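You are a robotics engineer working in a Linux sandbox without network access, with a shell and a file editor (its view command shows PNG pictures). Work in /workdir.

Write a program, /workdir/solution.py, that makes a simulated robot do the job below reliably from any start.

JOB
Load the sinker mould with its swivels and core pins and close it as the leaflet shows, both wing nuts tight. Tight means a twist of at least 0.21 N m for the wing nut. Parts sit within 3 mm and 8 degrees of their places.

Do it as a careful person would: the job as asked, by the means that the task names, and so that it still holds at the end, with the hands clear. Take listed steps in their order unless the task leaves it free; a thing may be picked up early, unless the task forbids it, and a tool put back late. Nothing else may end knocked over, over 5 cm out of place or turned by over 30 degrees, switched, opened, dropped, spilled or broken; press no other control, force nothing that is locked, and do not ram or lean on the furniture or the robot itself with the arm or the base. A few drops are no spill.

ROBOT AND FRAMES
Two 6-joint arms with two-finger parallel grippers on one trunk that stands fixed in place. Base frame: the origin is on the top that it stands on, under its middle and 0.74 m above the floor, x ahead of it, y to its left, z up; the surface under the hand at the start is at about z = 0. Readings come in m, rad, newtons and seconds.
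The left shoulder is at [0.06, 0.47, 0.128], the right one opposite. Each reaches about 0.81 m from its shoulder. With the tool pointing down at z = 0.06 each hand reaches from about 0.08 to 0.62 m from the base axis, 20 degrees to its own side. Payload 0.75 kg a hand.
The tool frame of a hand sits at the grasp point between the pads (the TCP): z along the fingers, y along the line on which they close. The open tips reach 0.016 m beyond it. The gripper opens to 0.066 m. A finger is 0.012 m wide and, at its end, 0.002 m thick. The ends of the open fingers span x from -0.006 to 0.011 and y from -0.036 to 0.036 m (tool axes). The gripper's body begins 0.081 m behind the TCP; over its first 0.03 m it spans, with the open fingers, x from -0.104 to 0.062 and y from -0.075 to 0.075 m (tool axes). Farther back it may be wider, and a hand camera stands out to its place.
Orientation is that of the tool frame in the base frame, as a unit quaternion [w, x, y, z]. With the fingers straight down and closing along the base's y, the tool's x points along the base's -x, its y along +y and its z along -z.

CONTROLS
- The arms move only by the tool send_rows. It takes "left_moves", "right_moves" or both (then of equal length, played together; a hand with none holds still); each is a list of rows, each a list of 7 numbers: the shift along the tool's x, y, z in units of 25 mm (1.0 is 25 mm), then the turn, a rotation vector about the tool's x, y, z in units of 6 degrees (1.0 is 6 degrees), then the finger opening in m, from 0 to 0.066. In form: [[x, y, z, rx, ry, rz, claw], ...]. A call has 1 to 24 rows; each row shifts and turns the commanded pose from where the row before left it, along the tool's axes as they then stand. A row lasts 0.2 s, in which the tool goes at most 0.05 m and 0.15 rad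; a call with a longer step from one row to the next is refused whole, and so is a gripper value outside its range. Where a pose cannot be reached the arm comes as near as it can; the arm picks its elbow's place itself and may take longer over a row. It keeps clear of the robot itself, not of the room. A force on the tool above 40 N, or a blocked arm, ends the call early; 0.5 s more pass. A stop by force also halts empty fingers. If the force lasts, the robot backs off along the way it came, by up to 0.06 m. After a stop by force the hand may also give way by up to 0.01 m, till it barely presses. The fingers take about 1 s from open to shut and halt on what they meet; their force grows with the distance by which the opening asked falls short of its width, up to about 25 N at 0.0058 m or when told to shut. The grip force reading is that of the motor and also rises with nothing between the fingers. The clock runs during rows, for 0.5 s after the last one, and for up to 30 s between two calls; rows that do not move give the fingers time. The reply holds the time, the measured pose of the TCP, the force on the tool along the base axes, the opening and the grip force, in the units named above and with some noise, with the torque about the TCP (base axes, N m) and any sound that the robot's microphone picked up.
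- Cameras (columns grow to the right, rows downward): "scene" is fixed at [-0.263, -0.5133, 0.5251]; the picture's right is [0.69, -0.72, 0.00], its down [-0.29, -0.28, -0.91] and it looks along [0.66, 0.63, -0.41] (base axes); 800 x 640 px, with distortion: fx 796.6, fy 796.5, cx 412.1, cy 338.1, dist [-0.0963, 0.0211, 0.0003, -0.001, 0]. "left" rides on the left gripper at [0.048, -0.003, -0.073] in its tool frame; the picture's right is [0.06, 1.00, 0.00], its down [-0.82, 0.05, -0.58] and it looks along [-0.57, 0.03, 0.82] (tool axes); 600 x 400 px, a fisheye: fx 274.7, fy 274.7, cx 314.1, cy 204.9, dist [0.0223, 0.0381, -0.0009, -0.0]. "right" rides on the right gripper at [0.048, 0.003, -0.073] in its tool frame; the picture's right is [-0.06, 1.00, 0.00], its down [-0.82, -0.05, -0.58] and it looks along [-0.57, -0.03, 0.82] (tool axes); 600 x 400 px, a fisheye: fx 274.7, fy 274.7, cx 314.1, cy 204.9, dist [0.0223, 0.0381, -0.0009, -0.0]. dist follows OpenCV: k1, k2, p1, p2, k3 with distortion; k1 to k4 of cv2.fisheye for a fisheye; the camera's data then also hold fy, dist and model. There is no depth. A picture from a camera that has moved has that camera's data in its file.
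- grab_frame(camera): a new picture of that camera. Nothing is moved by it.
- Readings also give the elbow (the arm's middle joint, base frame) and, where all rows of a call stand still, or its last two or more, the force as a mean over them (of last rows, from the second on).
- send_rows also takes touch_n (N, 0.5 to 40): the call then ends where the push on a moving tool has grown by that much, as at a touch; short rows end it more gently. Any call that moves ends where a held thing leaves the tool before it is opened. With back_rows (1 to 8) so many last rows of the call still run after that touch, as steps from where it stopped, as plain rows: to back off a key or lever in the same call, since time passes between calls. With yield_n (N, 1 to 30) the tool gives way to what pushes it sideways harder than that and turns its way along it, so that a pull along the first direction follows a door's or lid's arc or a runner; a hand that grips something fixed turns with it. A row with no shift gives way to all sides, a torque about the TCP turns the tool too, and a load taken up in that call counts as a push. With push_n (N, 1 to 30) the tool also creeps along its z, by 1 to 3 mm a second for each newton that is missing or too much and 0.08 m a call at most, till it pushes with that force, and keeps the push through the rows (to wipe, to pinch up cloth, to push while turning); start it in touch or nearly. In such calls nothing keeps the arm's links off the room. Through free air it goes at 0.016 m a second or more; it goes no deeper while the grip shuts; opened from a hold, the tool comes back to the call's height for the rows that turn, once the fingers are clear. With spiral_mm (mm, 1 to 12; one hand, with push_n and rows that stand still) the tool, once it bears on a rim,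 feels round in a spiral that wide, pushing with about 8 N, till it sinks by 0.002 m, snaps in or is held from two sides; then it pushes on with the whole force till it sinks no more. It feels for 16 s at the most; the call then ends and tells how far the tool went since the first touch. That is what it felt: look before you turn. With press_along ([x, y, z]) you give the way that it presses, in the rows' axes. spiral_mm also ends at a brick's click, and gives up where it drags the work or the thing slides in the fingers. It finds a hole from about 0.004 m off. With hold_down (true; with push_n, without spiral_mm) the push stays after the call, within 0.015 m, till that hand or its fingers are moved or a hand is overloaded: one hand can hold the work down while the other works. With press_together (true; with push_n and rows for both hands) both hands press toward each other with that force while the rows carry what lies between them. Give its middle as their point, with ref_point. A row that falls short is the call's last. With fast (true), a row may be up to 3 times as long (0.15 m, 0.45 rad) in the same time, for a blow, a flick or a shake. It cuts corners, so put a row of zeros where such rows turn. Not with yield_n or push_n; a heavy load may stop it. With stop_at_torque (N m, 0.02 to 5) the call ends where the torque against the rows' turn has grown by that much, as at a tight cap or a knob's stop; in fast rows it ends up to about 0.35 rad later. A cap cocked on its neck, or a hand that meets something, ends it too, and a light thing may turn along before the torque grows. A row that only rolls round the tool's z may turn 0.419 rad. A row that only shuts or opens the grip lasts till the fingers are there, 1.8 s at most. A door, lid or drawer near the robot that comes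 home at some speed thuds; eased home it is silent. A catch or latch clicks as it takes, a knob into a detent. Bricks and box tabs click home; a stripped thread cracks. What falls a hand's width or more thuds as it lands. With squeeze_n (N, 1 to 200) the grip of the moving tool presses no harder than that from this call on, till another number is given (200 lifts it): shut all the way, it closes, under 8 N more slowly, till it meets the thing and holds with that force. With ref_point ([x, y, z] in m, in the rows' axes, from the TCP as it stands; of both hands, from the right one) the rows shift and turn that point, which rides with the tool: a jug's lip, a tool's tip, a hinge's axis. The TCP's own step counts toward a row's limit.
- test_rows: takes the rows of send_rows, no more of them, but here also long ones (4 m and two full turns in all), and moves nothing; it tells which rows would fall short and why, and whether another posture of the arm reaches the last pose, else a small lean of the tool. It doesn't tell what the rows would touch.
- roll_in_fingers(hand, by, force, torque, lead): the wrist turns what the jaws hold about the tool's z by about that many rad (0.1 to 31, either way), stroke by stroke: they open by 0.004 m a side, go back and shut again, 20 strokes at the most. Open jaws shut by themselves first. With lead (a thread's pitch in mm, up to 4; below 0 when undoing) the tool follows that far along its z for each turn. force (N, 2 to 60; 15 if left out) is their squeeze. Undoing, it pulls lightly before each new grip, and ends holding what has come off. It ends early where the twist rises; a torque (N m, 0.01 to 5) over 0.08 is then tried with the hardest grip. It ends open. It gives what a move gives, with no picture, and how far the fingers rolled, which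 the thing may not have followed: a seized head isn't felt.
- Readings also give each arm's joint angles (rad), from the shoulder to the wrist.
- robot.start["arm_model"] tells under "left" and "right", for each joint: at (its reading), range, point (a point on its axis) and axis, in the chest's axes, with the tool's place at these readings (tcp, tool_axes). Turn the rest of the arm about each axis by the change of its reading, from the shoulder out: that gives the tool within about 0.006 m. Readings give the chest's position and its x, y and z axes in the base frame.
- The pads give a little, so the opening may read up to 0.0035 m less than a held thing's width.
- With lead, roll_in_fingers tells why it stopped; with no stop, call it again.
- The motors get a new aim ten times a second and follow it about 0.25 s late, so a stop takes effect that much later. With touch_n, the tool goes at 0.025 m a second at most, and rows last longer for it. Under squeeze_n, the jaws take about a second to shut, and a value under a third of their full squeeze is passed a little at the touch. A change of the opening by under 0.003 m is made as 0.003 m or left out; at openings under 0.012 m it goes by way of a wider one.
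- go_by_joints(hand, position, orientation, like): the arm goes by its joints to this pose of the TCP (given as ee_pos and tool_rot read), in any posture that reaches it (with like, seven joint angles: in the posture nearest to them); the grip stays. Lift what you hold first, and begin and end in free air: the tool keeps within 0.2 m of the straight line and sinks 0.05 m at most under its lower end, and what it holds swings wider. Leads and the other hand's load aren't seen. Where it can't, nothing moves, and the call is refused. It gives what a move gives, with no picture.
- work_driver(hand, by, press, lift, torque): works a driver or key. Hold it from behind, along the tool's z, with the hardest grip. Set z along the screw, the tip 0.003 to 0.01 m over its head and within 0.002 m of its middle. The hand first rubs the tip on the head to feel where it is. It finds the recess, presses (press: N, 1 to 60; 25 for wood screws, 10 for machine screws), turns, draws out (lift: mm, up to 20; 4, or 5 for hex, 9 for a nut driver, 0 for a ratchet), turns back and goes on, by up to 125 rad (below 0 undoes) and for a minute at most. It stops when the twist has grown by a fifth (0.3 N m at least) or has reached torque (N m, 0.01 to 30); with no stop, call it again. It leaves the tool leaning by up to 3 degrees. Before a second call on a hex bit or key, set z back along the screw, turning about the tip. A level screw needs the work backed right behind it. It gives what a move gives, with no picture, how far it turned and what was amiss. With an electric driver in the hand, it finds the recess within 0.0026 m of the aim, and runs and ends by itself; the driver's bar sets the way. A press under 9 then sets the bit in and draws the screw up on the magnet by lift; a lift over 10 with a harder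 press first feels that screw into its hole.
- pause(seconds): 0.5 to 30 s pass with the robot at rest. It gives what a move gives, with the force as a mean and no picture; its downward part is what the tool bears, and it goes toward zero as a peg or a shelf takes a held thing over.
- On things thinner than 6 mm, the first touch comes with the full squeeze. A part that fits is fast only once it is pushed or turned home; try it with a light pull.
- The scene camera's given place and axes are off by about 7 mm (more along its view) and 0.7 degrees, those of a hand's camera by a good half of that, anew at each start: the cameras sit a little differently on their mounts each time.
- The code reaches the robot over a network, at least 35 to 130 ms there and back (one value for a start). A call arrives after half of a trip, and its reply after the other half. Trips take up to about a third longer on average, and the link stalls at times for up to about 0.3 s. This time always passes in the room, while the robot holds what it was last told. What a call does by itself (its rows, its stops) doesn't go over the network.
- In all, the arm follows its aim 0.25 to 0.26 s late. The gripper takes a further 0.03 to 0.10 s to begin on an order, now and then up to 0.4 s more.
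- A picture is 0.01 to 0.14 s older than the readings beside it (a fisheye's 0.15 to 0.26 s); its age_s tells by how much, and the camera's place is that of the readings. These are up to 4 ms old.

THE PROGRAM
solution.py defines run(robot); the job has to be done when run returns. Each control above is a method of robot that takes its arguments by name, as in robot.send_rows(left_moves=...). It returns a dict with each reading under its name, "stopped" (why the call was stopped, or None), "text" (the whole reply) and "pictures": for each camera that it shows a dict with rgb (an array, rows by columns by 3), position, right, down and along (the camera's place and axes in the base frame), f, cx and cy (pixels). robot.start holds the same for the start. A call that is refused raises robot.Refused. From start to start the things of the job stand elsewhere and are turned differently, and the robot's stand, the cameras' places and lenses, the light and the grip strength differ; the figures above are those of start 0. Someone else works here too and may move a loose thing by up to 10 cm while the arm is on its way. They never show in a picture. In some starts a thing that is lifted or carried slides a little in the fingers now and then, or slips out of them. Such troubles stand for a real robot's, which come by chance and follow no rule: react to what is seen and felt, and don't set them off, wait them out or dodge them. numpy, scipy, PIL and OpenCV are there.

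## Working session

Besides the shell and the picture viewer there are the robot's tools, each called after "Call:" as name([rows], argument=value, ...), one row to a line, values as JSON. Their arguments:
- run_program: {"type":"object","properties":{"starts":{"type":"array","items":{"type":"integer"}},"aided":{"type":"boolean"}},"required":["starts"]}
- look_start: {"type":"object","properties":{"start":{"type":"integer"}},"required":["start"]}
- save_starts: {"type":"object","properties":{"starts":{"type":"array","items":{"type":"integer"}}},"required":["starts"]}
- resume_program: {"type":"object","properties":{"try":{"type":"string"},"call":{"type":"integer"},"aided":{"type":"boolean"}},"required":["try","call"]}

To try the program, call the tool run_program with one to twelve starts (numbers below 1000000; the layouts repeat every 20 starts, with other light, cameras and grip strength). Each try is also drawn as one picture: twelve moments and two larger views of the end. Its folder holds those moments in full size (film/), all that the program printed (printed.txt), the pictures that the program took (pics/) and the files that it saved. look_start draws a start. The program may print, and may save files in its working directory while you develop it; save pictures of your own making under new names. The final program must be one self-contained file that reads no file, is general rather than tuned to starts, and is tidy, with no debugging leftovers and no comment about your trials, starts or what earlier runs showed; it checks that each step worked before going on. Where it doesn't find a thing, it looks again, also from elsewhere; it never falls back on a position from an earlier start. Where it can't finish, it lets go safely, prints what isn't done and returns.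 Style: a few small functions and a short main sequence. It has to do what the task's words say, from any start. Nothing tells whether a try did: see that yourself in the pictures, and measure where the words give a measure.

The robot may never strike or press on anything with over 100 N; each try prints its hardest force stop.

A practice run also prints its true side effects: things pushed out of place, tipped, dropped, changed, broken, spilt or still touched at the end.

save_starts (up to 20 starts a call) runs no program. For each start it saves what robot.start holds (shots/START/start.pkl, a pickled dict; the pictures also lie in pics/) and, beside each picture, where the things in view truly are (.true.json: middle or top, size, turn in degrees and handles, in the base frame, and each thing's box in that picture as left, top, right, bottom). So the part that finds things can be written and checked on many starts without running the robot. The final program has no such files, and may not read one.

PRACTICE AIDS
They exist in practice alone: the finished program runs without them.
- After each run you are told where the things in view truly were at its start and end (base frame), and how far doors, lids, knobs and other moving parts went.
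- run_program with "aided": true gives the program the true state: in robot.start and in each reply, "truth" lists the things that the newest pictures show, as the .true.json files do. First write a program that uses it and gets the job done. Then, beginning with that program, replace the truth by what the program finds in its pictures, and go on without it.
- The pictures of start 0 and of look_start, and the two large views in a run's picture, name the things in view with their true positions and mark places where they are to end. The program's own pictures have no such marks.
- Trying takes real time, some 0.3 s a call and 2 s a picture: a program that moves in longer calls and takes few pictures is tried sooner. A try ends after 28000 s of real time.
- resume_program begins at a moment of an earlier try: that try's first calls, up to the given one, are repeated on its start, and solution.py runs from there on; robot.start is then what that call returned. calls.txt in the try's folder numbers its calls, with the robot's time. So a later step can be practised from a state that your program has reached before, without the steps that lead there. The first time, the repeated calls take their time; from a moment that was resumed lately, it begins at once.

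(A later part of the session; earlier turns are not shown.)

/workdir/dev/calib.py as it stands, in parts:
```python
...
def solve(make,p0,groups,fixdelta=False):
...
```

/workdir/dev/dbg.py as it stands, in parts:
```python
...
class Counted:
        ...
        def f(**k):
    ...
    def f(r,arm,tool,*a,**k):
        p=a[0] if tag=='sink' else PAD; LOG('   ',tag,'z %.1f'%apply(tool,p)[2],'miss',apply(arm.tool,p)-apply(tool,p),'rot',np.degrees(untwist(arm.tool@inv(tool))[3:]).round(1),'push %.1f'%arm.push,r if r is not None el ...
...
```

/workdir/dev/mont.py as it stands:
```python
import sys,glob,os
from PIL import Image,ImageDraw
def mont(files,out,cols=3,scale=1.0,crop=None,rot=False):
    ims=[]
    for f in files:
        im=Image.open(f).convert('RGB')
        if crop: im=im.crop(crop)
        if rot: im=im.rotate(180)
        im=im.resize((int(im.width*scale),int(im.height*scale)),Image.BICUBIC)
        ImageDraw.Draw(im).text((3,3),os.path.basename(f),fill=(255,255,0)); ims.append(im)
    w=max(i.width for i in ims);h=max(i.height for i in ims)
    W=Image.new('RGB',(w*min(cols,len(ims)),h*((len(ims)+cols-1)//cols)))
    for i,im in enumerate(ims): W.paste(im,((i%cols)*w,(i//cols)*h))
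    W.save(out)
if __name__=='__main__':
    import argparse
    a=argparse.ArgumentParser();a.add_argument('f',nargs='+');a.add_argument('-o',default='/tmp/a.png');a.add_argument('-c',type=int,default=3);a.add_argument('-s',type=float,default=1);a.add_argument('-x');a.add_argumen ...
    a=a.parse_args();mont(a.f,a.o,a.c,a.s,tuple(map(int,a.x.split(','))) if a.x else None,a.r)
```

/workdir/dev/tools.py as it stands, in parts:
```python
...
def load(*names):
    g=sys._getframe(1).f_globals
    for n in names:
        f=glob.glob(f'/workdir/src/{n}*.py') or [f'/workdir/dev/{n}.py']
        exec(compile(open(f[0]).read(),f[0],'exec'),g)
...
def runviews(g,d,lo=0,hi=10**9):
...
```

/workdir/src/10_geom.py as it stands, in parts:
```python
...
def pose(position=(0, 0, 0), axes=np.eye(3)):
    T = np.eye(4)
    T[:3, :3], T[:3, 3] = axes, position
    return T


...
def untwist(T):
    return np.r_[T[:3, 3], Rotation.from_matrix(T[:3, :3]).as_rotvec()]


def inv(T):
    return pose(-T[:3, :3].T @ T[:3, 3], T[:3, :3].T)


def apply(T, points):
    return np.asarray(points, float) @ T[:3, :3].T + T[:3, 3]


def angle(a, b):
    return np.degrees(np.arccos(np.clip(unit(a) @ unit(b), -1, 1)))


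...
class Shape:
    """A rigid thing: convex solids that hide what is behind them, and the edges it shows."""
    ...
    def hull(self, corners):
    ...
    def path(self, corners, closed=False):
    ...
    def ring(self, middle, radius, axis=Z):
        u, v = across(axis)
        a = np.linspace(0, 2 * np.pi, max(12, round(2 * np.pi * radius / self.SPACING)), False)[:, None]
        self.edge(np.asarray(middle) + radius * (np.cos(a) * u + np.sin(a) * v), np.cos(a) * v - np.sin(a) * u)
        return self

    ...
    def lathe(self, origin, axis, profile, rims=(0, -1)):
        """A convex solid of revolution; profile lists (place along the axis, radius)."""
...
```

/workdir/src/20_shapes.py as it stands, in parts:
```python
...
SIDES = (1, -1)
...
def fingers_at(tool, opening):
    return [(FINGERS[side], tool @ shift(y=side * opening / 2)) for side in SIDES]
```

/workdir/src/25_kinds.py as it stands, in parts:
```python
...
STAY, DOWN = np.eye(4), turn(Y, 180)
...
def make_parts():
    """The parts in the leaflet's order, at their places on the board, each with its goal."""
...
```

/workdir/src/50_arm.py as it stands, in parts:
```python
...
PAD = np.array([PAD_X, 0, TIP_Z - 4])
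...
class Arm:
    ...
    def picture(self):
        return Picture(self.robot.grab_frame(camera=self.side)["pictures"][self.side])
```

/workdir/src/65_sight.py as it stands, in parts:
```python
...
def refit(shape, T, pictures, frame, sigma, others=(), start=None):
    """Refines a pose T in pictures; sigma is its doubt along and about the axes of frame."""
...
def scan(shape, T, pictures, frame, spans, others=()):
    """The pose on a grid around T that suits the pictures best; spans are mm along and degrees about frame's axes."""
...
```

```bash
cd /workdir && cat > dev/calib4.py <<'E'
from calib import *
def nut(p):
    s=Shape().lathe((0,0,0),Z,[(0,p[0]),(p[1],p[2])]).ring((0,0,0),p[3]).ring((0,0,p[1]),p[4])
    wing=p[6:].reshape(-1,2)
    for side in SIDES:
        faces=[[(x*side,y,z) for x,z in wing] for y in (-p[5],p[5])]
        s.path(faces[0]).path(faces[1]).hull(faces[0]+faces[1])
    return s
p0=np.r_[6.7,9,5.3,3.5,3.1,1.2,np.ravel(((6.7, 1.1), (11.8, 3.4), (15.3, 13.1), (14.6, 15.4), (12.4, 16.5), (9.8, 16.5), (5.2, 8.8)))]
groups=[]
for d in sorted(glob.glob('/workdir/runs/02[456]_start*')):
    V=runviews(globals(),d); cache={}
    for i in (12,13):
        # runs of views in which the nut lies at one place
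        seqs=[]
        for k,v in enumerate(V):
            T=v['poses'][i]
            if T is None or v['part']==i: continue
            if not seqs or np.linalg.norm(seqs[-1][0][:3,3]-T[:3,3])>3: seqs.append([T,[V[j] for j in range(max(k-2,0),k) if V[j]['part'] is None and V[j]['poses'][i] is None]])
            seqs[-1][0]=T; seqs[-1][1].append(v)
        for T,vs in seqs:
            vs=[v for v in vs if np.linalg.norm(v['camera'][:3,3]-T[:3,3])<165 and v['part'] is None]
            if len(vs)>=2: groups.append(dict(T=T,name=d[-11:],views=[(cache.setdefault(v['n'],picture(globals(),v)),[]) for v in vs[-6:]]))
def show(s):
    for G in groups:
        T=G['T']; print(G['name'],len(G['views']),T[:3,3].round(1),'tilt %.1f roll %.1f'%(angle(T[:3,2],Z),90-angle(T[:3,0],Z)),'low %.2f'%apply(T,np.vstack(s.skins))[:,2].min())
p,delta=solve(nut,p0,groups,False); print(p[:6].round(2),p[6:].reshape(-1,2).round(2).tolist(),delta); show(nut(p))
E
cd dev && time python3 calib4.py
```

```text
[6.77 8.98 5.78 3.17 3.54 0.77] [[6.73, 1.02], [12.1, 3.32], [15.7, 13.26], [14.86, 15.3], [12.28, 16.62], [9.71, 16.63], [5.27, 8.76]] -0.032154977519630444
024_start22 2 [  -4.2 -395.7    0. ] tilt 2.4 roll -1.2 low -0.25
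024_start22 4 [  63.7 -275.6   27.3] tilt 114.5 roll -0.0 low 18.32
024_start27 2 [ 193.5 -349.6    8. ] tilt 97.4 roll 13.8 low 1.25
024_start27 3 [  36.8 -287.2   27.8] tilt 118.7 roll -1.3 low 18.39
024_start33 5 [   0.6 -308.2   27.7] tilt 116.8 roll 0.8 low 18.49
024_start33 6 [ -54.6 -308.5   28. ] tilt 120.0 roll 0.9 low 18.50
024_start40 3 [ -11.1 -346.8   28.3] tilt 119.6 roll -1.0 low 18.80
024_start40 6 [  47.2 -339.2   27.9] tilt 116.7 roll 0.6 low 18.67
025_start22 2 [  -4.1 -395.8   -0.2] tilt 1.6 roll -0.3 low -0.36
025_start22 3 [  63.6 -275.6   27.6] tilt 114.2 roll -0.5 low 18.69
025_start27 2 [ 193.5 -349.4    7.6] tilt 98.2 roll 13.2 low 0.70
025_start27 4 [  37.2 -287.5   27.4] tilt 118.4 roll -1.3 low 18.07
025_start33 3 [   0.7 -308.4   27.4] tilt 117.5 roll 0.9 low 18.11
025_start33 5 [ -54.7 -308.4   27.4] tilt 118.5 roll -0.4 low 18.04
025_start40 3 [ -10.5 -347.4   26.3] tilt 109.4 roll -3.0 low 17.89
025_start40 3 [  47.2 -339.2   28.1] tilt 118.6 roll 0.7 low 18.76
026_start22 4 [  -4.  -395.8   -0.2] tilt 1.3 roll -0.6 low -0.32
026_start22 4 [-115.1    0.8   17.4] tilt 1.2 roll -0.1 low 17.26
026_start22 3 [  63.8 -275.8   27.2] tilt 114.3 roll -0.1 low 18.25
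026_start27 2 [ 193.5 -349.5    7.7] tilt 98.3 roll 14.0 low 0.77
026_start27 4 [  36.6 -287.2   28.2] tilt 118.6 roll -0.7 low 18.87
026_start33 5 [   0.6 -308.3   27.8] tilt 117.3 roll -0.7 low 18.56
026_start33 4 [-113.6   50.1   25.6] tilt 99.3 roll 10.8 low 18.58
026_start33 4 [-110.3   54.    26. ] tilt 99.0 roll -11.9 low 19.05
026_start33 4 [-113.8   -2.1   25.6] tilt 95.4 roll -11.1 low 18.98
026_start33 4 [-120.8   -4.4   24.9] tilt 96.9 roll -10.6 low 18.20
026_start33 4 [-116.5   -0.1   25.3] tilt 97.2 roll 11.2 low 18.57
026_start33 4 [-126.6    7.6   25.7] tilt 99.7 roll -12.1 low 18.58
026_start33 4 [-115.7    0.4   25.8] tilt 97.1 roll 11.8 low 19.05
026_start33 6 [ -54.8 -308.5   27.4] tilt 118.0 roll -0.8 low 18.05
026_start40 6 [  47.4 -339.    27.5] tilt 117.4 roll -1.0 low 18.21
026_start40 6 [  47.  -338.9   28.5] tilt 120.4 roll 1.3 low 19.01
real	0m8.846s
user	0m7.910s
sys	0m0.747s
```

```bash
cd /workdir
awk '$1>=169 && $1<=216' runs/026_start40/log.txt | cut -c1-150 | tail -n +9 | head -36;  python3 dev/mont.py runs/026_start40/o0{188,19?,20?,212}.jpg -x 100,0,1150,600 -c 2 -s 0.65 2>&1 | tail -1; ls runs/026_start40/o0{18,19,20,21}*
```

```text
 174     glide z 44.0 miss [-0.82  0.24  1.25] rot [-0.1  0.  -0.4] push 1.6 
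 175 look left 0.83 tip [-115.   -18.4   45.3] corr [-0.42 -0.24  0.13] open 35.1
 175   refit 0.94 d [0.08 0.03 0.15 | 0.1 -0.7 0.2] at [-113.66    1.81   18.43] tilt 0.5 0.3
 182     sink z 28.1 miss [-0.25  0.19 -1.13] rot [-0.4  0.6  0.2] push 2.6 True
 184     sink z 24.4 miss [ 0.97  1.04 -0.07] rot [-0.2  0.6  0.1] push 1.6 True
 185     grip (0,) -> 25.5 force 33.1
 186     glide z 54.2 miss [-0.64  0.9  -2.46] rot [ 0.1  0.1 -0.1] push -6.7 
 187 look left 0.75 tip [-113.4  -16.3   51.5] corr [-0.07  0.09 -0.27] open 25.5
 187   refit 0.92 d [-0.10 0.06 -0.04 | 0.2 -0.4 -0.5] at [21.07 -0.01 19.74] tilt 169.8 0.2
 187   = dest [42.  0. 52.] True part tilt 0 tilt 10 q [-0.7  0.4 -0.1 -0.1  1.1 -2.2]
 190 look left 0.72 tip [ 38.9  19.2 103.4] corr [1.11 0.71 0.63] open 25.5
 190   refit 0.59 d [0.14 -0.03 0.05 | 0.9 -0.2 -0.3] at [21.14 -0.14 19.91] tilt 169.5 -0.7
 191     glide z 100.0 miss [-2.94  0.91 -0.93] rot [ 0.4  0.1 -0.1] push 2.1 
 192 look left 0.75 tip [39.2 19.7 99.3] corr [ 0.14 -0.32  0.32] open 25.5
 192   refit 0.48 d [0.32 -0.10 0.24 | 4.2 -0.9 -1.4] at [21.17 -0.7  20.52] tilt 167.6 -5.1
 193     glide z 109.3 miss [-1.81  1.2  -2.26] rot [ 0.4 -0.1 -0. ] push -3.7 
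 194     glide z 98.3 miss [-1.66  0.64 -1.69] rot [ 0.4  0.4 -0.1] push 1.2 
 199     sink z 83.3 miss [ 1.03  0.97 -3.53] rot [0.3 0.3 0.3] push 0.6 True
 200     glide z 109.3 miss [-0.66  1.31 -3.78] rot [0.4 0.5 0.1] push -7.0 
 201     glide z 98.3 miss [-0.61  1.36  2.66] rot [0.2 0.1 0. ] push 2.2 
 206     sink z 83.3 miss [ 0.26  0.85 -0.33] rot [ 0.2 -0.2  0.1] push 1.8 True
 211     sink z 74.3 miss [ 0.53 -0.1   0.33] rot [ 0.  -0.4 -0.1] push 1.4 True
 212 look left 0.74 tip [42.5 18.9 80.3] corr [ 0.   -0.35 -0.3 ] open 25.5
 212   refit 0.82 d [0.36 -0.11 0.18 | -0.8 -2.9 -0.1] at [20.87 -0.83 21.73] tilt 165.2 -4.4
 212 TILTED
 212   PECK sprue plate entry 28.0 20.8!
 213     glide z 112.6 miss [-1.13 -2.79 -4.25] rot [0.2 0.1 0.3] push -8.9 
 214 STOPPED send_rows stopped in row 8 (left hand): the held thing left the tool; the commanded pose is now the measured one
 215 TROUBLE the left arm was stopped
 216     grip (8.0,) -> 8.1 force 0.1
FileNotFoundError: [Errno 2] No such file or directory: 'runs/026_start40/o0188.jpg'
runs/026_start40/o0187.jpg
runs/026_start40/o0190.jpg
runs/026_start40/o0192.jpg
runs/026_start40/o0212.jpg
runs/026_start40/o0219.jpgls: cannot access 'runs/026_start40/o020*': No such file or directory
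```

```bash
cd /workdir && python3 dev/mont.py runs/026_start40/o0{187,190,192,212}.jpg -x 250,0,1050,800 -c 4 -s 0.45
```

```text
(no output)
```

View /tmp/a.png

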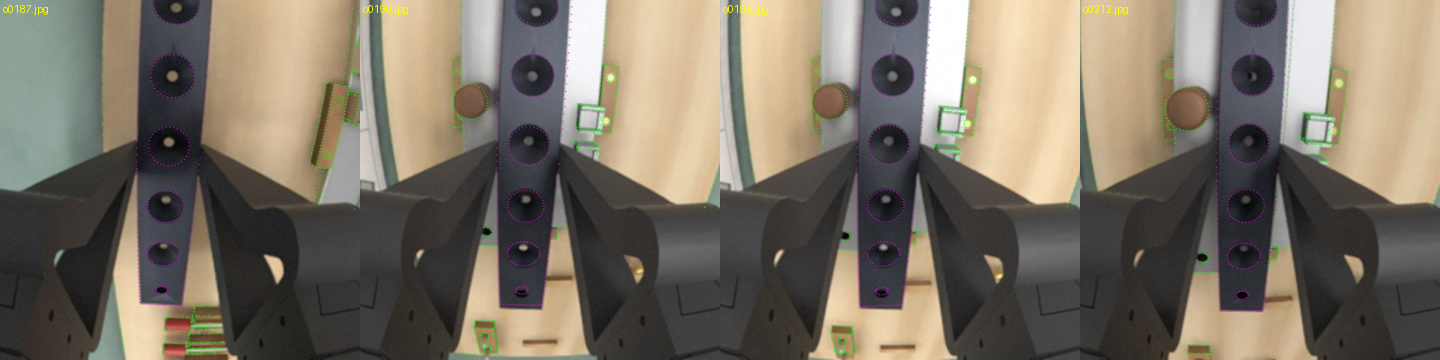

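```bash
cd /workdir && cat > dev/x11.py <<'E'
import sys; sys.path.insert(0,'/workdir/dev')
from tools import *
load('10','20','25','30','35','40','45','50','55','60','65','70')
idx=int(sys.argv[1]); kind=make_parts()[idx].kind
for d in sorted(glob.glob('/workdir/runs/02[46]_start*')):
    V=[v for v in runviews(globals(),d) if v['part']==idx]; T=None; out=[]; last=0
    clock={int(l.split()[0]):float(l.split()[1]) for l in open(d+'/calls.txt') if l.split()[0].isdigit()}
    for v in V:
        p=picture(globals(),v); p.camera=v['mount']; p.fingers=fingers_at(STAY,v['opening'])
        if T is None or v['n']-last>28: T=v['held']; T0=T; t0=clock[v['n']]; out.append('\n  %s off %.0f pitch %.0f grip:'%(v['side'],apply(inv(T),PAD)[1],angle(T[:3,2],-Z)))
        last=v['n']
        T=scan(kind.shape,T,[p],pose(PAD),(2,0,2,0,6,0))
        T,sh=refit(kind.shape,T,[p],pose(PAD),(1,0.3,1,0.5,5,0.5))
        e=untwist(inv(pose(PAD))@T@inv(T0)@pose(PAD)); out.append('%ds:%.1f(%.1f,%.1f|%.2f)'%(clock[v['n']]-t0,np.degrees(e[4]),e[0],e[2],sh))
    print(d[-11:],*out)
E
python3 dev/x11.py 9; grep -h "grip (0" runs/026_start*/log.txt | awk '$5>24 && $5<27' | cut -c1-60
```

```text
024_start22 
  right off 20 pitch 20 grip: 0s:-0.3(-0.1,0.1|0.92) 10s:-0.6(-0.1,0.1|0.95) 13s:-0.6(-0.1,0.1|0.94) 
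  left off 20 pitch 20 grip: 0s:-0.4(-0.4,0.8|0.79) 3s:-0.4(-0.5,1.0|0.73) 5s:-0.3(-0.4,0.9|0.77) 
  left off 21 pitch 20 grip: 0s:-2.4(0.2,-0.1|0.94) 2s:-4.0(0.2,0.2|0.91) 4s:-3.9(0.2,0.2|0.89)
024_start27
024_start33
024_start40
026_start22 
  right off 20 pitch 20 grip: 0s:-1.0(-0.2,0.1|0.96) 4s:-1.1(-0.2,0.1|0.97) 6s:-1.1(-0.2,0.1|0.94) 21s:-0.6(-0.1,-0.0|0.92)
026_start27 
  right off 20 pitch 20 grip: 0s:0.1(0.0,0.0|0.96) 4s:0.0(0.0,0.0|0.94) 6s:0.0(0.1,0.0|0.94) 13s:0.2(0.1,-0.0|0.92)
026_start33 
  right off 20 pitch 10 grip: 0s:-0.0(-0.2,-0.3|0.90) 10s:0.0(-0.2,-0.3|0.91) 13s:0.0(-0.2,-0.3|0.84) 26s:0.2(-0.2,-0.6|0.82)
026_start40 
  right off 15 pitch 20 grip: 0s:-0.3(-0.6,0.9|0.71) 5s:-0.2(-0.6,0.8|0.76) 7s:-0.2(-0.7,0.9|0.73) 
  left off 19 pitch 10 grip: 0s:-0.4(-0.0,-0.2|0.92) 10s:-3.9(-0.1,1.6|0.89) 12s:-4.0(-0.1,1.6|0.92) 33s:-5.1(-0.1,1.9|0.86)
 132     grip (0,) -> 25.9 force 23.0
 181     grip (0,) -> 25.5 force 33.2
 174     grip (0,) -> 25.5 force 26.9
 146     grip (0,) -> 25.5 force 32.6
 185     grip (0,) -> 25.5 force 33.1
```

```bash
cd /workdir && python3 - <<'E'
import sys; sys.path.insert(0,'dev')
from tools import *
load('10','20')
s=Shape().lathe((0,0,0),Z,[(0,6.8),(9,5.7)])
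wing=((6.8,1.0),(12.1,3.3),(15.6,13.2),(14.8,15.4),(12.3,16.8),(9.7,16.7),(5.6,8.8))
from scipy.optimize import fsolve
for t in (0.8,1.0,1.2):
    P=np.array([(x*sd,y,z) for x,z in wing for y in (-t,t) for sd in (1,-1)]+[(r*np.cos(a),r*np.sin(a),z) for z,r in ((0,6.8),(9,5.7)) for a in np.radians(np.arange(0,360,3))])
    H=ConvexHull(P); out={}
    for e,sx in zip(H.equations,H.simplices):
        A=np.linalg.norm(np.cross(P[sx[1]]-P[sx[0]],P[sx[2]]-P[sx[0]]))/2
        up=-e[:3]; k=(round(angle(up,Z),1),round(90-angle(up,X),1),round(-e[3],2)); out[k]=out.get(k,0)+A
    print(t,[(k,round(a)) for k,a in out.items() if a>12 and k[1]>=0])
E
```

```text
0.8 [((np.float64(78.8), np.float64(33.4), np.float64(6.67)), 88), ((np.float64(108.5), np.float64(10.2), np.float64(8.26)), 38), ((np.float64(122.1), np.float64(0.0), np.float64(9.61)), 227), ((np.float64(96.1), np.float64(17.1), np.float64(6.76)), 42), ((np.float64(97.0), np.float64(16.2), np.float64(6.75)), 128), ((np.float64(70.5), np.float64(70.5), np.float64(10.31)), 17), ((np.float64(180.0), np.float64(0.0), np.float64(16.8)), 39), ((np.float64(0.0), np.float64(0.0), np.float64(-0.0)), 145)]
1.0 [((np.float64(107.8), np.float64(9.9), np.float64(8.18)), 38), ((np.float64(79.1), np.float64(32.4), np.float64(6.68)), 87), ((np.float64(121.1), np.float64(0.0), np.float64(9.53)), 224), ((np.float64(95.9), np.float64(16.5), np.float64(6.76)), 42), ((np.float64(97.0), np.float64(15.4), np.float64(6.75)), 127), ((np.float64(70.5), np.float64(70.5), np.float64(10.31)), 21), ((np.float64(180.0), np.float64(0.0), np.float64(16.8)), 49), ((np.float64(0.0), np.float64(0.0), np.float64(-0.0)), 145)]
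1.2 [((np.float64(120.0), np.float64(0.0), np.float64(9.43)), 222), ((np.float64(107.1), np.float64(9.5), np.float64(8.09)), 38), ((np.float64(79.4), np.float64(31.3), np.float64(6.68)), 86), ((np.float64(97.0), np.float64(14.6), np.float64(6.75)), 127), ((np.float64(95.7), np.float64(16.0), np.float64(6.76)), 43), ((np.float64(70.5), np.float64(70.5), np.float64(10.31)), 25), ((np.float64(180.0), np.float64(0.0), np.float64(16.8)), 59), ((np.float64(0.0), np.float64(0.0), np.float64(-0.0)), 145)]
```

```bash
cd /workdir && ls src dev && wc -l src/*.py && cat src/10_geom.py src/20_shapes.py src/25_kinds.py
```

```text
dev:
armdata.pkl
ba.py
base0.py
blob.py
calib.py
calib2.py
calib3.py
calib4.py
dbg.py
det.py
ed.py
fing.py
kin.py
m0.py
m1.py
mont.py
nx.py
plantest.py
plot.py
r1.py
servoplot.py
servostat.py
smoke.py
summ.sh
t1.py
t2.py
tools.py
views.pkl
x1.py
x10.py
x11.py
x2.py
x3.py
x4.py
x5.py
x6.py
x7.py
x8.py
x9.py

src:
10_geom.py
20_shapes.py
25_kinds.py
30_vision.py
35_terrain.py
40_kinematics.py
45_gauge.py
50_arm.py
55_route.py
60_cell.py
65_sight.py
67_search.py
70_moves.py
  164 src/10_geom.py
  125 src/20_shapes.py
  105 src/25_kinds.py
  185 src/30_vision.py
   57 src/35_terrain.py
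   67 src/40_kinematics.py
   97 src/45_gauge.py
  157 src/50_arm.py
  105 src/55_route.py
  104 src/60_cell.py
  114 src/65_sight.py
   55 src/67_search.py
  179 src/70_moves.py
 1514 total
from copy import copy
from dataclasses import dataclass

import cv2
import numpy as np
from scipy.spatial import ConvexHull
from scipy.spatial.transform import Rotation

# ------------------------------------------------------------------ geometry
# Lengths are in mm and poses are 4 x 4 matrices throughout.

X, Y, Z = np.eye(3)


def unit(v):
    v = np.asarray(v, float)
    return v / (np.linalg.norm(v, axis=-1, keepdims=True) + 1e-12)


def pose(position=(0, 0, 0), axes=np.eye(3)):
    T = np.eye(4)
    T[:3, :3], T[:3, 3] = axes, position
    return T


def shift(x=0.0, y=0.0, z=0.0):
    return pose((x, y, z))


def turn(axis, degrees):
    return pose(axes=cv2.Rodrigues(unit(axis) * np.radians(degrees))[0])


def twist(v):
    """The pose that shifts by v[:3] and turns by the rotation vector v[3:]."""
    return pose(v[:3], cv2.Rodrigues(np.array(v[3:], float))[0])


def twists(vs):
    T = np.tile(np.eye(4), (len(vs), 1, 1))
    T[:, :3, :3], T[:, :3, 3] = Rotation.from_rotvec(vs[:, 3:]).as_matrix(), vs[:, :3]
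    return T


def untwist(T):
    return np.r_[T[:3, 3], Rotation.from_matrix(T[:3, :3]).as_rotvec()]


def inv(T):
    return pose(-T[:3, :3].T @ T[:3, 3], T[:3, :3].T)


def apply(T, points):
    return np.asarray(points, float) @ T[:3, :3].T + T[:3, 3]


def angle(a, b):
    return np.degrees(np.arccos(np.clip(unit(a) @ unit(b), -1, 1)))


def difference(A, B):
    """How far two poses are apart, in mm and in degrees."""
    v = untwist(inv(A) @ B)
    return np.linalg.norm(v[:3]), np.degrees(np.linalg.norm(v[3:]))


def across(axis):
    """Two unit vectors that make a right-handed frame with axis."""
    u = unit(np.cross(axis, X if abs(axis[0]) < 0.9 else Y))
    return u, np.cross(axis, u)


class Shape:
    """A rigid thing: convex solids that hide what is behind them, and the edges it shows."""

    SPACING = 1.5

    def __init__(self, axis=np.zeros(3)):
        self.axis = axis        # about which it looks the same all round, if it does
        self.hulls, self.skins, self.cones = [], [], []
        self.points, self.tangents = np.zeros((0, 3)), np.zeros((0, 3))

    def hull(self, corners):
        corners = np.asarray(corners, float)
        hull = ConvexHull(corners)
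        planes = np.unique(hull.equations.round(6), axis=0)
        middle = (corners.min(0) + corners.max(0)) / 2
        self.hulls.append((planes, middle, np.linalg.norm(corners - middle, axis=1).max()))
        pairs = np.unique(np.sort(hull.simplices[:, [[0, 1], [1, 2], [2, 0]]].reshape(-1, 2)), axis=0)
        self.skins.append(np.unique(np.vstack([np.linspace(a, b, 2 + int(np.linalg.norm(b - a) / 12))
                                               for a, b in corners[pairs]]), axis=0))
        return self

    def edge(self, points, tangents):
        self.points = np.vstack([self.points, points])
        self.tangents = np.vstack([self.tangents, np.broadcast_to(unit(tangents), np.shape(points))])

    def path(self, corners, closed=False):
        corners = np.asarray(corners, float)
        ends = np.roll(corners, -1, 0) if closed else corners[1:]
        for a, b in zip(corners, ends):
            length = np.linalg.norm(b - a)
            n = max(1, round(length / (self.SPACING + length / 150)))
            self.edge(a + np.outer((np.arange(n) + 0.5) / n, b - a), b - a)
        return self

    def ring(self, middle, radius, axis=Z):
        u, v = across(axis)
        a = np.linspace(0, 2 * np.pi, max(12, round(2 * np.pi * radius / self.SPACING)), False)[:, None]
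        self.edge(np.asarray(middle) + radius * (np.cos(a) * u + np.sin(a) * v), np.cos(a) * v - np.sin(a) * u)
        return self

    def box(self, xs, ys, zs, foot=True):
        low, high = ([(xs[i], ys[j], z) for i, j in ((0, 0), (1, 0), (1, 1), (0, 1))] for z in zs)
        self.path(high, closed=True)
        if foot:
            self.path(low, closed=True)
        for a, b in zip(low, high):
            self.path([a, b])
        return self.hull(low + high)

    def lathe(self, origin, axis, profile, rims=(0, -1)):
        """A convex solid of revolution; profile lists (place along the axis, radius)."""
        origin, (u, v) = np.asarray(origin, float), across(axis)
        a = np.linspace(0, 2 * np.pi, 14, False)[:, None]
        self.hull(np.vstack([origin + s * axis + r * (np.cos(a) * u + np.sin(a) * v) for s, r in profile]))
        for i in rims:
            self.ring(origin + profile[i][0] * axis, profile[i][1], axis)
        for (s0, r0), (s1, r1) in zip(profile, profile[1:]):
            n = max(1, round((s1 - s0) / self.SPACING))
            for k in (np.arange(n) + 0.5) / n:
                self.cones.append(np.r_[origin + (s0 + k * (s1 - s0)) * axis, axis,
                                        r0 + k * (r1 - r0), (r1 - r0) / (s1 - s0)])
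        return self

    def edges(self, eye):
        """Points and tangents of the sharp edges and of the round outlines seen from eye."""
        if not self.cones:
            return self.points, self.tangents
        cones = np.array(self.cones)
        middle, axis, radius, slope = cones[:, :3], cones[:, 3:6], cones[:, 6:7], cones[:, 7:]
        height = ((eye - middle) * axis).sum(1, keepdims=True)
        out = eye - middle - height * axis
        cos = (radius + slope * height) / (np.linalg.norm(out, axis=1, keepdims=True) + 1e-9)
        ok = np.abs(cos[:, 0]) < 0.98
        side = np.sqrt(np.clip(1 - cos ** 2, 0, 1)) * np.cross(axis, unit(out))
        normals = [cos * unit(out) + sign * side for sign in (1, -1)]
        return (np.vstack([self.points] + [(middle + radius * n)[ok] for n in normals]),
                np.vstack([self.tangents] + [unit(axis + slope * n)[ok] for n in normals]))

    def hides(self, eye, points, margin=-0.15):
        """Which points are hidden from eye by this shape, grown by margin."""
        rays = points - eye
        length = np.linalg.norm(rays, axis=1)
        hidden = np.zeros(len(points), bool)
        for planes, middle, radius in self.hulls:
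            along = rays @ (middle - eye) / length
            reach = radius + max(margin, 0)
            near = np.flatnonzero(((middle - eye) @ (middle - eye) - along ** 2 < reach ** 2) & ~hidden)
            rate = rays[near] @ planes[:, :3].T
            t = (margin - planes[:, 3] - planes[:, :3] @ eye) / np.where(rate == 0, 1e-9, rate)
            enter = np.where(rate < 0, t, 0).max(1)
            hidden[near] = np.maximum(enter, 0) < np.minimum(np.where(rate >= 0, t, 1).min(1), 1)
        return hidden


# -------------------------------------------------------------------- shapes
# The board's frame has its origin on the table under the board's middle, x away from the robot.
# The lower half sits in its stops and shares that frame; the other parts have their own.

BOARD_TOP, PARTING, PLATE_SEAT, COLLAR_SEAT, NUT_SEAT, STUD_TOP = 18.0, 38.0, 52.0, 60.0, 69.0, 80.0
STUD_X, DOWEL_X, END_Y = 42.0, 67.0, 98.0
CAVITIES = (70.0, 42.0, 14.0)
RESTS = (165.0, 210.0, 255.0)
SIDES = (1, -1)


def make_fittings():
    """The stops and rests that are fixed on the board."""
    s = Shape()
    for xs in ((-25.3, -13.9), (79.7, 91.5)):
        s.box(xs, (-24.8, 24.8), (18, 26))
        for side in SIDES:
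            s.ring((np.mean(xs), 16 * side, 26), 2.9)
    for side in SIDES:
        s.box((8.2, 58), (112.9 * side, 124.3 * side), (18, 26))
        s.ring((17, 118.6 * side, 26), 2.9).ring((49, 118.6 * side, 26), 2.9)
        s.box((81, 109), (-259.6 + 70 * side, -250.4 + 70 * side), (18, 26))
        s.ring((85, 310 + 20 * side, 30), 5.3)
        for y in RESTS:
            s.box((-85 + 10.7 * side, -85 + 22.5 * side), (y - 8.8, y + 8.8), (18, 28.8))
            s.box((-84, -36), (2.3 * side - y, 4.5 * side - y), (28, 32.2), foot=False)
    for y in RESTS:
        s.box((-84, -36), (-y - 8.3, -y + 8.3), (18, 28))
    return s.box((72, 98), (272.5, 347.5), (18, 30))


def make_surroundings():
    """What the hands keep clear of: the leaflet behind the board and whatever lies well beyond its ends."""
    s = Shape().hull([(x, y, z) for x, z in ((172, 0), (326, 266), (362, 0)) for y in (-288, 252)])
    for side in SIDES:
        s.hull([(x, y * side, z) for x in (-150, 250) for y, z in ((440, 0), (490, 80), (640, 80), (640, 0))])
    return s


def make_lower():
    s = Shape().box((20.9, 78.7), (-112, 112), (18, PARTING), foot=False).box((-13, 20.9), (-112, 112), (18, 24))
    pocket = ((20.9, 6.3), (33.5, 6.3), (33.5, 2.5), (58, 8.1), (67.1, 6.9), (71.4, 2.9), (71.4, 0))
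    groove = ((20.9, 2.2), (34.9, 2.2), (39, 5.9), (48, 8.4), (57.6, 5.9), (61.7, 2.2), (75, 2.2))
    for side in SIDES:
        s.lathe((STUD_X, END_Y * side, 0), Z, [(PARTING, 2.9), (STUD_TOP - 0.4, 2.9)])
        s.ring((DOWEL_X, END_Y * side, PARTING), 4.45)
        for y in CAVITIES:
            s.box((-12.8, 2.6), (y + 7.3 * side, y + 8.8 * side), (24, 38.5))
            s.path([(x, y + w * side, PARTING) for x, w in pocket])
            s.path([(x, w * side - y, PARTING) for x, w in groove])
    for y in CAVITIES:
        s.box((-12.8, 2.6), (y - 7.3, y + 7.3), (24, 34.4), foot=False)
    return s


def make_upper():
    """Origin: on its underside, midway between the stud holes."""
    s = Shape().box((-20.7, 36.8), (-112, 112), (0.3, 14)).lathe((26, 0, 0), Z, [(14, 8.8), (40.7, 8.8)], rims=(-1,))
    for side in SIDES:
        s.ring((0, END_Y * side, 14), 3.45).ring((DOWEL_X - STUD_X, END_Y * side, 14), 4.2)
        for y in CAVITIES:
            s.ring((0, y * side, 14), 2.1)
    return s


def make_plate():
    """Origin: in the middle of its underside."""
    s = Shape().box((-13, 13), (-112, 112), (0.3, 8))
    for side in SIDES:
        s.ring((0, END_Y * side, 8), 3.4)
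        for y in CAVITIES:
            s.ring((0, y * side, 8), 8.2)
    return s


def make_dowel():
    return Shape(Z).lathe((0, 0, 0), Z, [(-13.3, 3.3), (-12.6, 4), (12.6, 4), (13, 3.6)], rims=(1, 3))


def make_swivel():
    """Origin: in its middle, with x through both rings and z square to them."""
    s = Shape().lathe((0, 0, 0), X, [(-8.1, 2), (-4.5, 4.7), (4.5, 4.7), (8.1, 2)], rims=())
    for side in SIDES:
        s.ring((15 * side, 0, 0), 5.3).ring((15 * side, 0, 0), 3.7)
    return s


def make_pin():
    """Origin: in the middle of the handle, with x toward the rod's end."""
    s = Shape(X).lathe((0, 0, 0), X, [(-10.65, 4.8), (-9.7, 5.8), (10.65, 5.8)], rims=(0, 1, 2))
    return s.lathe((0, 0, 0), X, [(10.65, 1.85), (64.8, 1.85)], rims=(-1,))


def make_nut():
    """Origin: in the middle of its foot, with x along the wings."""
    s = Shape().lathe((0, 0, 0), Z, [(0, 6.7), (9, 5.3)]).ring((0, 0, 0), 3.5).ring((0, 0, 9), 3.1)
    wing = ((6.7, 1.1), (11.8, 3.4), (15.3, 13.1), (14.6, 15.4), (12.4, 16.5), (9.8, 16.5), (5.2, 8.8))
    for side in SIDES:
        faces = [[(x * side, y, z) for x, z in wing] for y in (-1.2, 1.2)]
        s.path(faces[0]).path(faces[1]).hull(faces[0] + faces[1])
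    return s


def make_collar():
    return Shape(Z).lathe((0, 0, 0), Z, [(-4.5, 7.7), (4.5, 7.7)]).ring((0, 0, -4.5), 3.6).ring((0, 0, 4.5), 3.6)


def make_finger(side):
    """One finger in the tool's frame, at an opening of zero."""
    m = np.array([1, side, 1])
    s = Shape().path(m * [(8.3, 0, 14.6), (-1.1, 0, 14.6), (-21.5, 5.72, -40.4)])
    s.path(m * [(8.3, 2, 14.6), (17, 20.9, -28.4)])
    s.hull(m * [(8.3, 0, 14.6), (-1.1, 0, 14.6), (8.3, 2, 14.6), (-1.1, 2, 14.6),
                (-27.5, 7.4, -56.5), (-27.5, 33, -56.5), (19.2, 5.7, -40.5), (19.2, 26.2, -40.5)])
    s.hull(m * [(10.5 + 12 * np.cos(a), y, -48.5 + 12 * np.sin(a)) for a in np.arange(0, 6.2, 0.52) for y in (6.5, 33)])
    return s.hull(m * [(x, y, z) for x in (-30, 12) for y in (6.5, 42) for z in (-56, -80)])


FINGERS = {side: make_finger(side) for side in SIDES}


def fingers_at(tool, opening):
    return [(FINGERS[side], tool @ shift(y=side * opening / 2)) for side in SIDES]


# --------------------------------------------------------------------- parts

PAD_X, TIP_Z = 3.4, 14.6
STAY, DOWN = np.eye(4), turn(Y, 180)


def pinch(point, closing, approach, depth):
    """The tool pose that has point between its pads, depth mm back from their tips."""
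    return pose(point, np.c_[np.cross(closing, approach), closing, approach]) @ shift(-PAD_X, 0, depth - TIP_Z)


def pinches(point, closing, depth, pitches, rolls=(0,), sides=SIDES):
    """Grasps at point from above, pitched about the closing line and rolled about the line across it."""
    grasps = []
    for roll in rolls:
        for pitch in pitches:
            R = (turn(np.cross(closing, -Z), roll) @ turn(closing, pitch))[:3, :3]
            grasps += [pinch(point, side * R @ closing, -R @ Z, depth) for side in sides]
    return grasps


def turns(axis, count):
    return [turn(axis, 360 * k / count) for k in range(count)]


def products(first, second):
    return [A @ B for A in first for B in second]


@dataclass(eq=False)
class Kind:
    name: str
    shape: Shape
    width: float                # between the pads
    grasps: list                # tool poses in the part's frame
    alike: list                 # motions that leave the part looking the same
    rests: list                 # its poses on a level surface through the origin, the usual one first
    entry: float                # how far above its goal it can first meet the mould
    landmark: tuple = (0, 0, 0)
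    play: tuple = (3.5, 6)      # by how many mm and degrees it may seem off its goal
    weight: float = 0.0
    lean: float = 90.0          # how far the hand may lean at the goal
    setdowns: list = None       # pairs of a pose to let go of it in and the rest that it then takes

    def lying(self):
        """The ways in which it may lie, turned every way."""
        poses = products(turns(Z, 24), self.rests)
        return [T for n, T in enumerate(poses) if all(self.mismatch(T, U)[1] > 6 for U in poses[:n])]

    def mismatch(self, A, B):
        """How far two of its poses are apart, in mm and in degrees."""
        turned, axis = (inv(B) @ A @ np.array(self.alike))[:, :3, :3], self.shape.axis
        cosines = turned @ axis @ axis if axis.any() else (np.trace(turned, axis1=1, axis2=2) - 1) / 2
        return np.linalg.norm(A[:3, 3] - B[:3, 3]), np.degrees(np.arccos(np.clip(cosines.max(), -1, 1)))


@dataclass(eq=False)
class Part:
    kind: Kind
    pose: np.ndarray            # None while its place is not known
    goal: np.ndarray
    fitted: bool = False
    last_seen: np.ndarray = None


def make_nut_kind():
    """A nut is held by its wing tips: from straight above and on the wrist's axis to screw it on, aslant to right it."""
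    rests = [STAY, shift(z=9.6) @ turn(X, 118), shift(z=6.7) @ turn(X, 98)]
    tipped = [(shift(y=-6.7) @ turn(X, a) @ shift(y=6.7), STAY) for a in (12, 22)]
    grasps = ([G @ shift(PAD_X) for G in pinches((0, 0, 13.3), X, 9.5, (0, 4, 8))]
              + pinches((0, 0, 13.3), X, 3, range(18, 181, 6)))
    setdowns = [(T @ A, T @ B) for T in turns(Z, 12) for A, B in list(zip(rests, rests)) + tipped]
    return Kind("wing nut", make_nut(), 30.6, grasps, turns(Z, 2), rests, STUD_TOP - NUT_SEAT, (0, 0, 7),
                lean=12, setdowns=setdowns)


DOWEL = Kind("dowel", make_dowel(), 8.0, pinches((0, 0, 8.5), Y, 4.5, range(-55, 56, 5), sides=(1,)),
             products(turns(Z, 24), turns(X, 2)), [shift(z=13.3), shift(z=4) @ turn(Y, 90)], 13.6)
SWIVEL = Kind("swivel", make_swivel(), 9.5, pinches((0, 0, 0), Y, 4, (0, 10, 20, 30), (-20, -10, 0, 10, 20)),
              products(turns(Z, 2), turns(X, 2)), [shift(z=4.7)], 2.5, play=(1.8, 3.5))
PIN = Kind("core pin", make_pin(), 12.0, pinches((2, 0, 0), Y, 4, (-30, -15, 0, 15, 30)), turns(X, 36),
           [shift(z=5.9)], 2.5, play=(1.8, 3.5))
UPPER = Kind("upper half", make_upper(), 58.0, pinches((8, 0, 10), X, 4, range(-24, 25, 6)),
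             [STAY], [STAY], STUD_TOP - PARTING, (8, 0, 14), (2, 2.5), weight=4.3)
PLATE = Kind("sprue plate", make_plate(), 26.0,
             [G for y in (9, 12, 15, 20) for pitch in range(-40, 41, 10)
              for G in pinches((0, y, 4.5 + abs(pitch) / 20), X, 3.2, [pitch])],
             turns(Z, 2), [STAY], STUD_TOP - PLATE_SEAT, (0, 14, 8), (2.2, 4), weight=1.5)
COLLAR = Kind("collar", make_collar(), 15.6, pinches((0, 0, 0.8), Y, 3.5, range(0, 51, 10)),
              products(turns(Z, 24), turns(X, 2)), [shift(z=4.5), shift(z=7.7) @ turn(Y, 90)], STUD_TOP - COLLAR_SEAT)
NUT = make_nut_kind()


def make_parts():
    """The parts in the leaflet's order, at their places on the board, each with its goal."""
    studs = [(STUD_X, END_Y * side) for side in SIDES]
    return ([Part(DOWEL, shift(85, 310 + 20 * side, 34.5), shift(DOWEL_X, END_Y * side, 37.7)) for side in (-1, 1)]
            + [Part(SWIVEL, shift(-85, y, 30.3), shift(11.7, goal, 36.5)) for y, goal in zip(RESTS, CAVITIES[::-1])]
            + [Part(PIN, shift(-98.3, -y, 31) @ turn(Y, -1.3), shift(9.0, -goal, 36.6)) for y, goal in zip(RESTS, CAVITIES[::-1])]
            + [Part(UPPER, shift(2, 255, 26), shift(STUD_X, 0, PARTING)),
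               Part(PLATE, shift(95, -255, 26), shift(STUD_X, 0, PLATE_SEAT))]
            + [Part(COLLAR, None, shift(*stud, COLLAR_SEAT + 4.5)) for stud in studs]
            + [Part(NUT, None, shift(*stud, NUT_SEAT)) for stud in studs])
```

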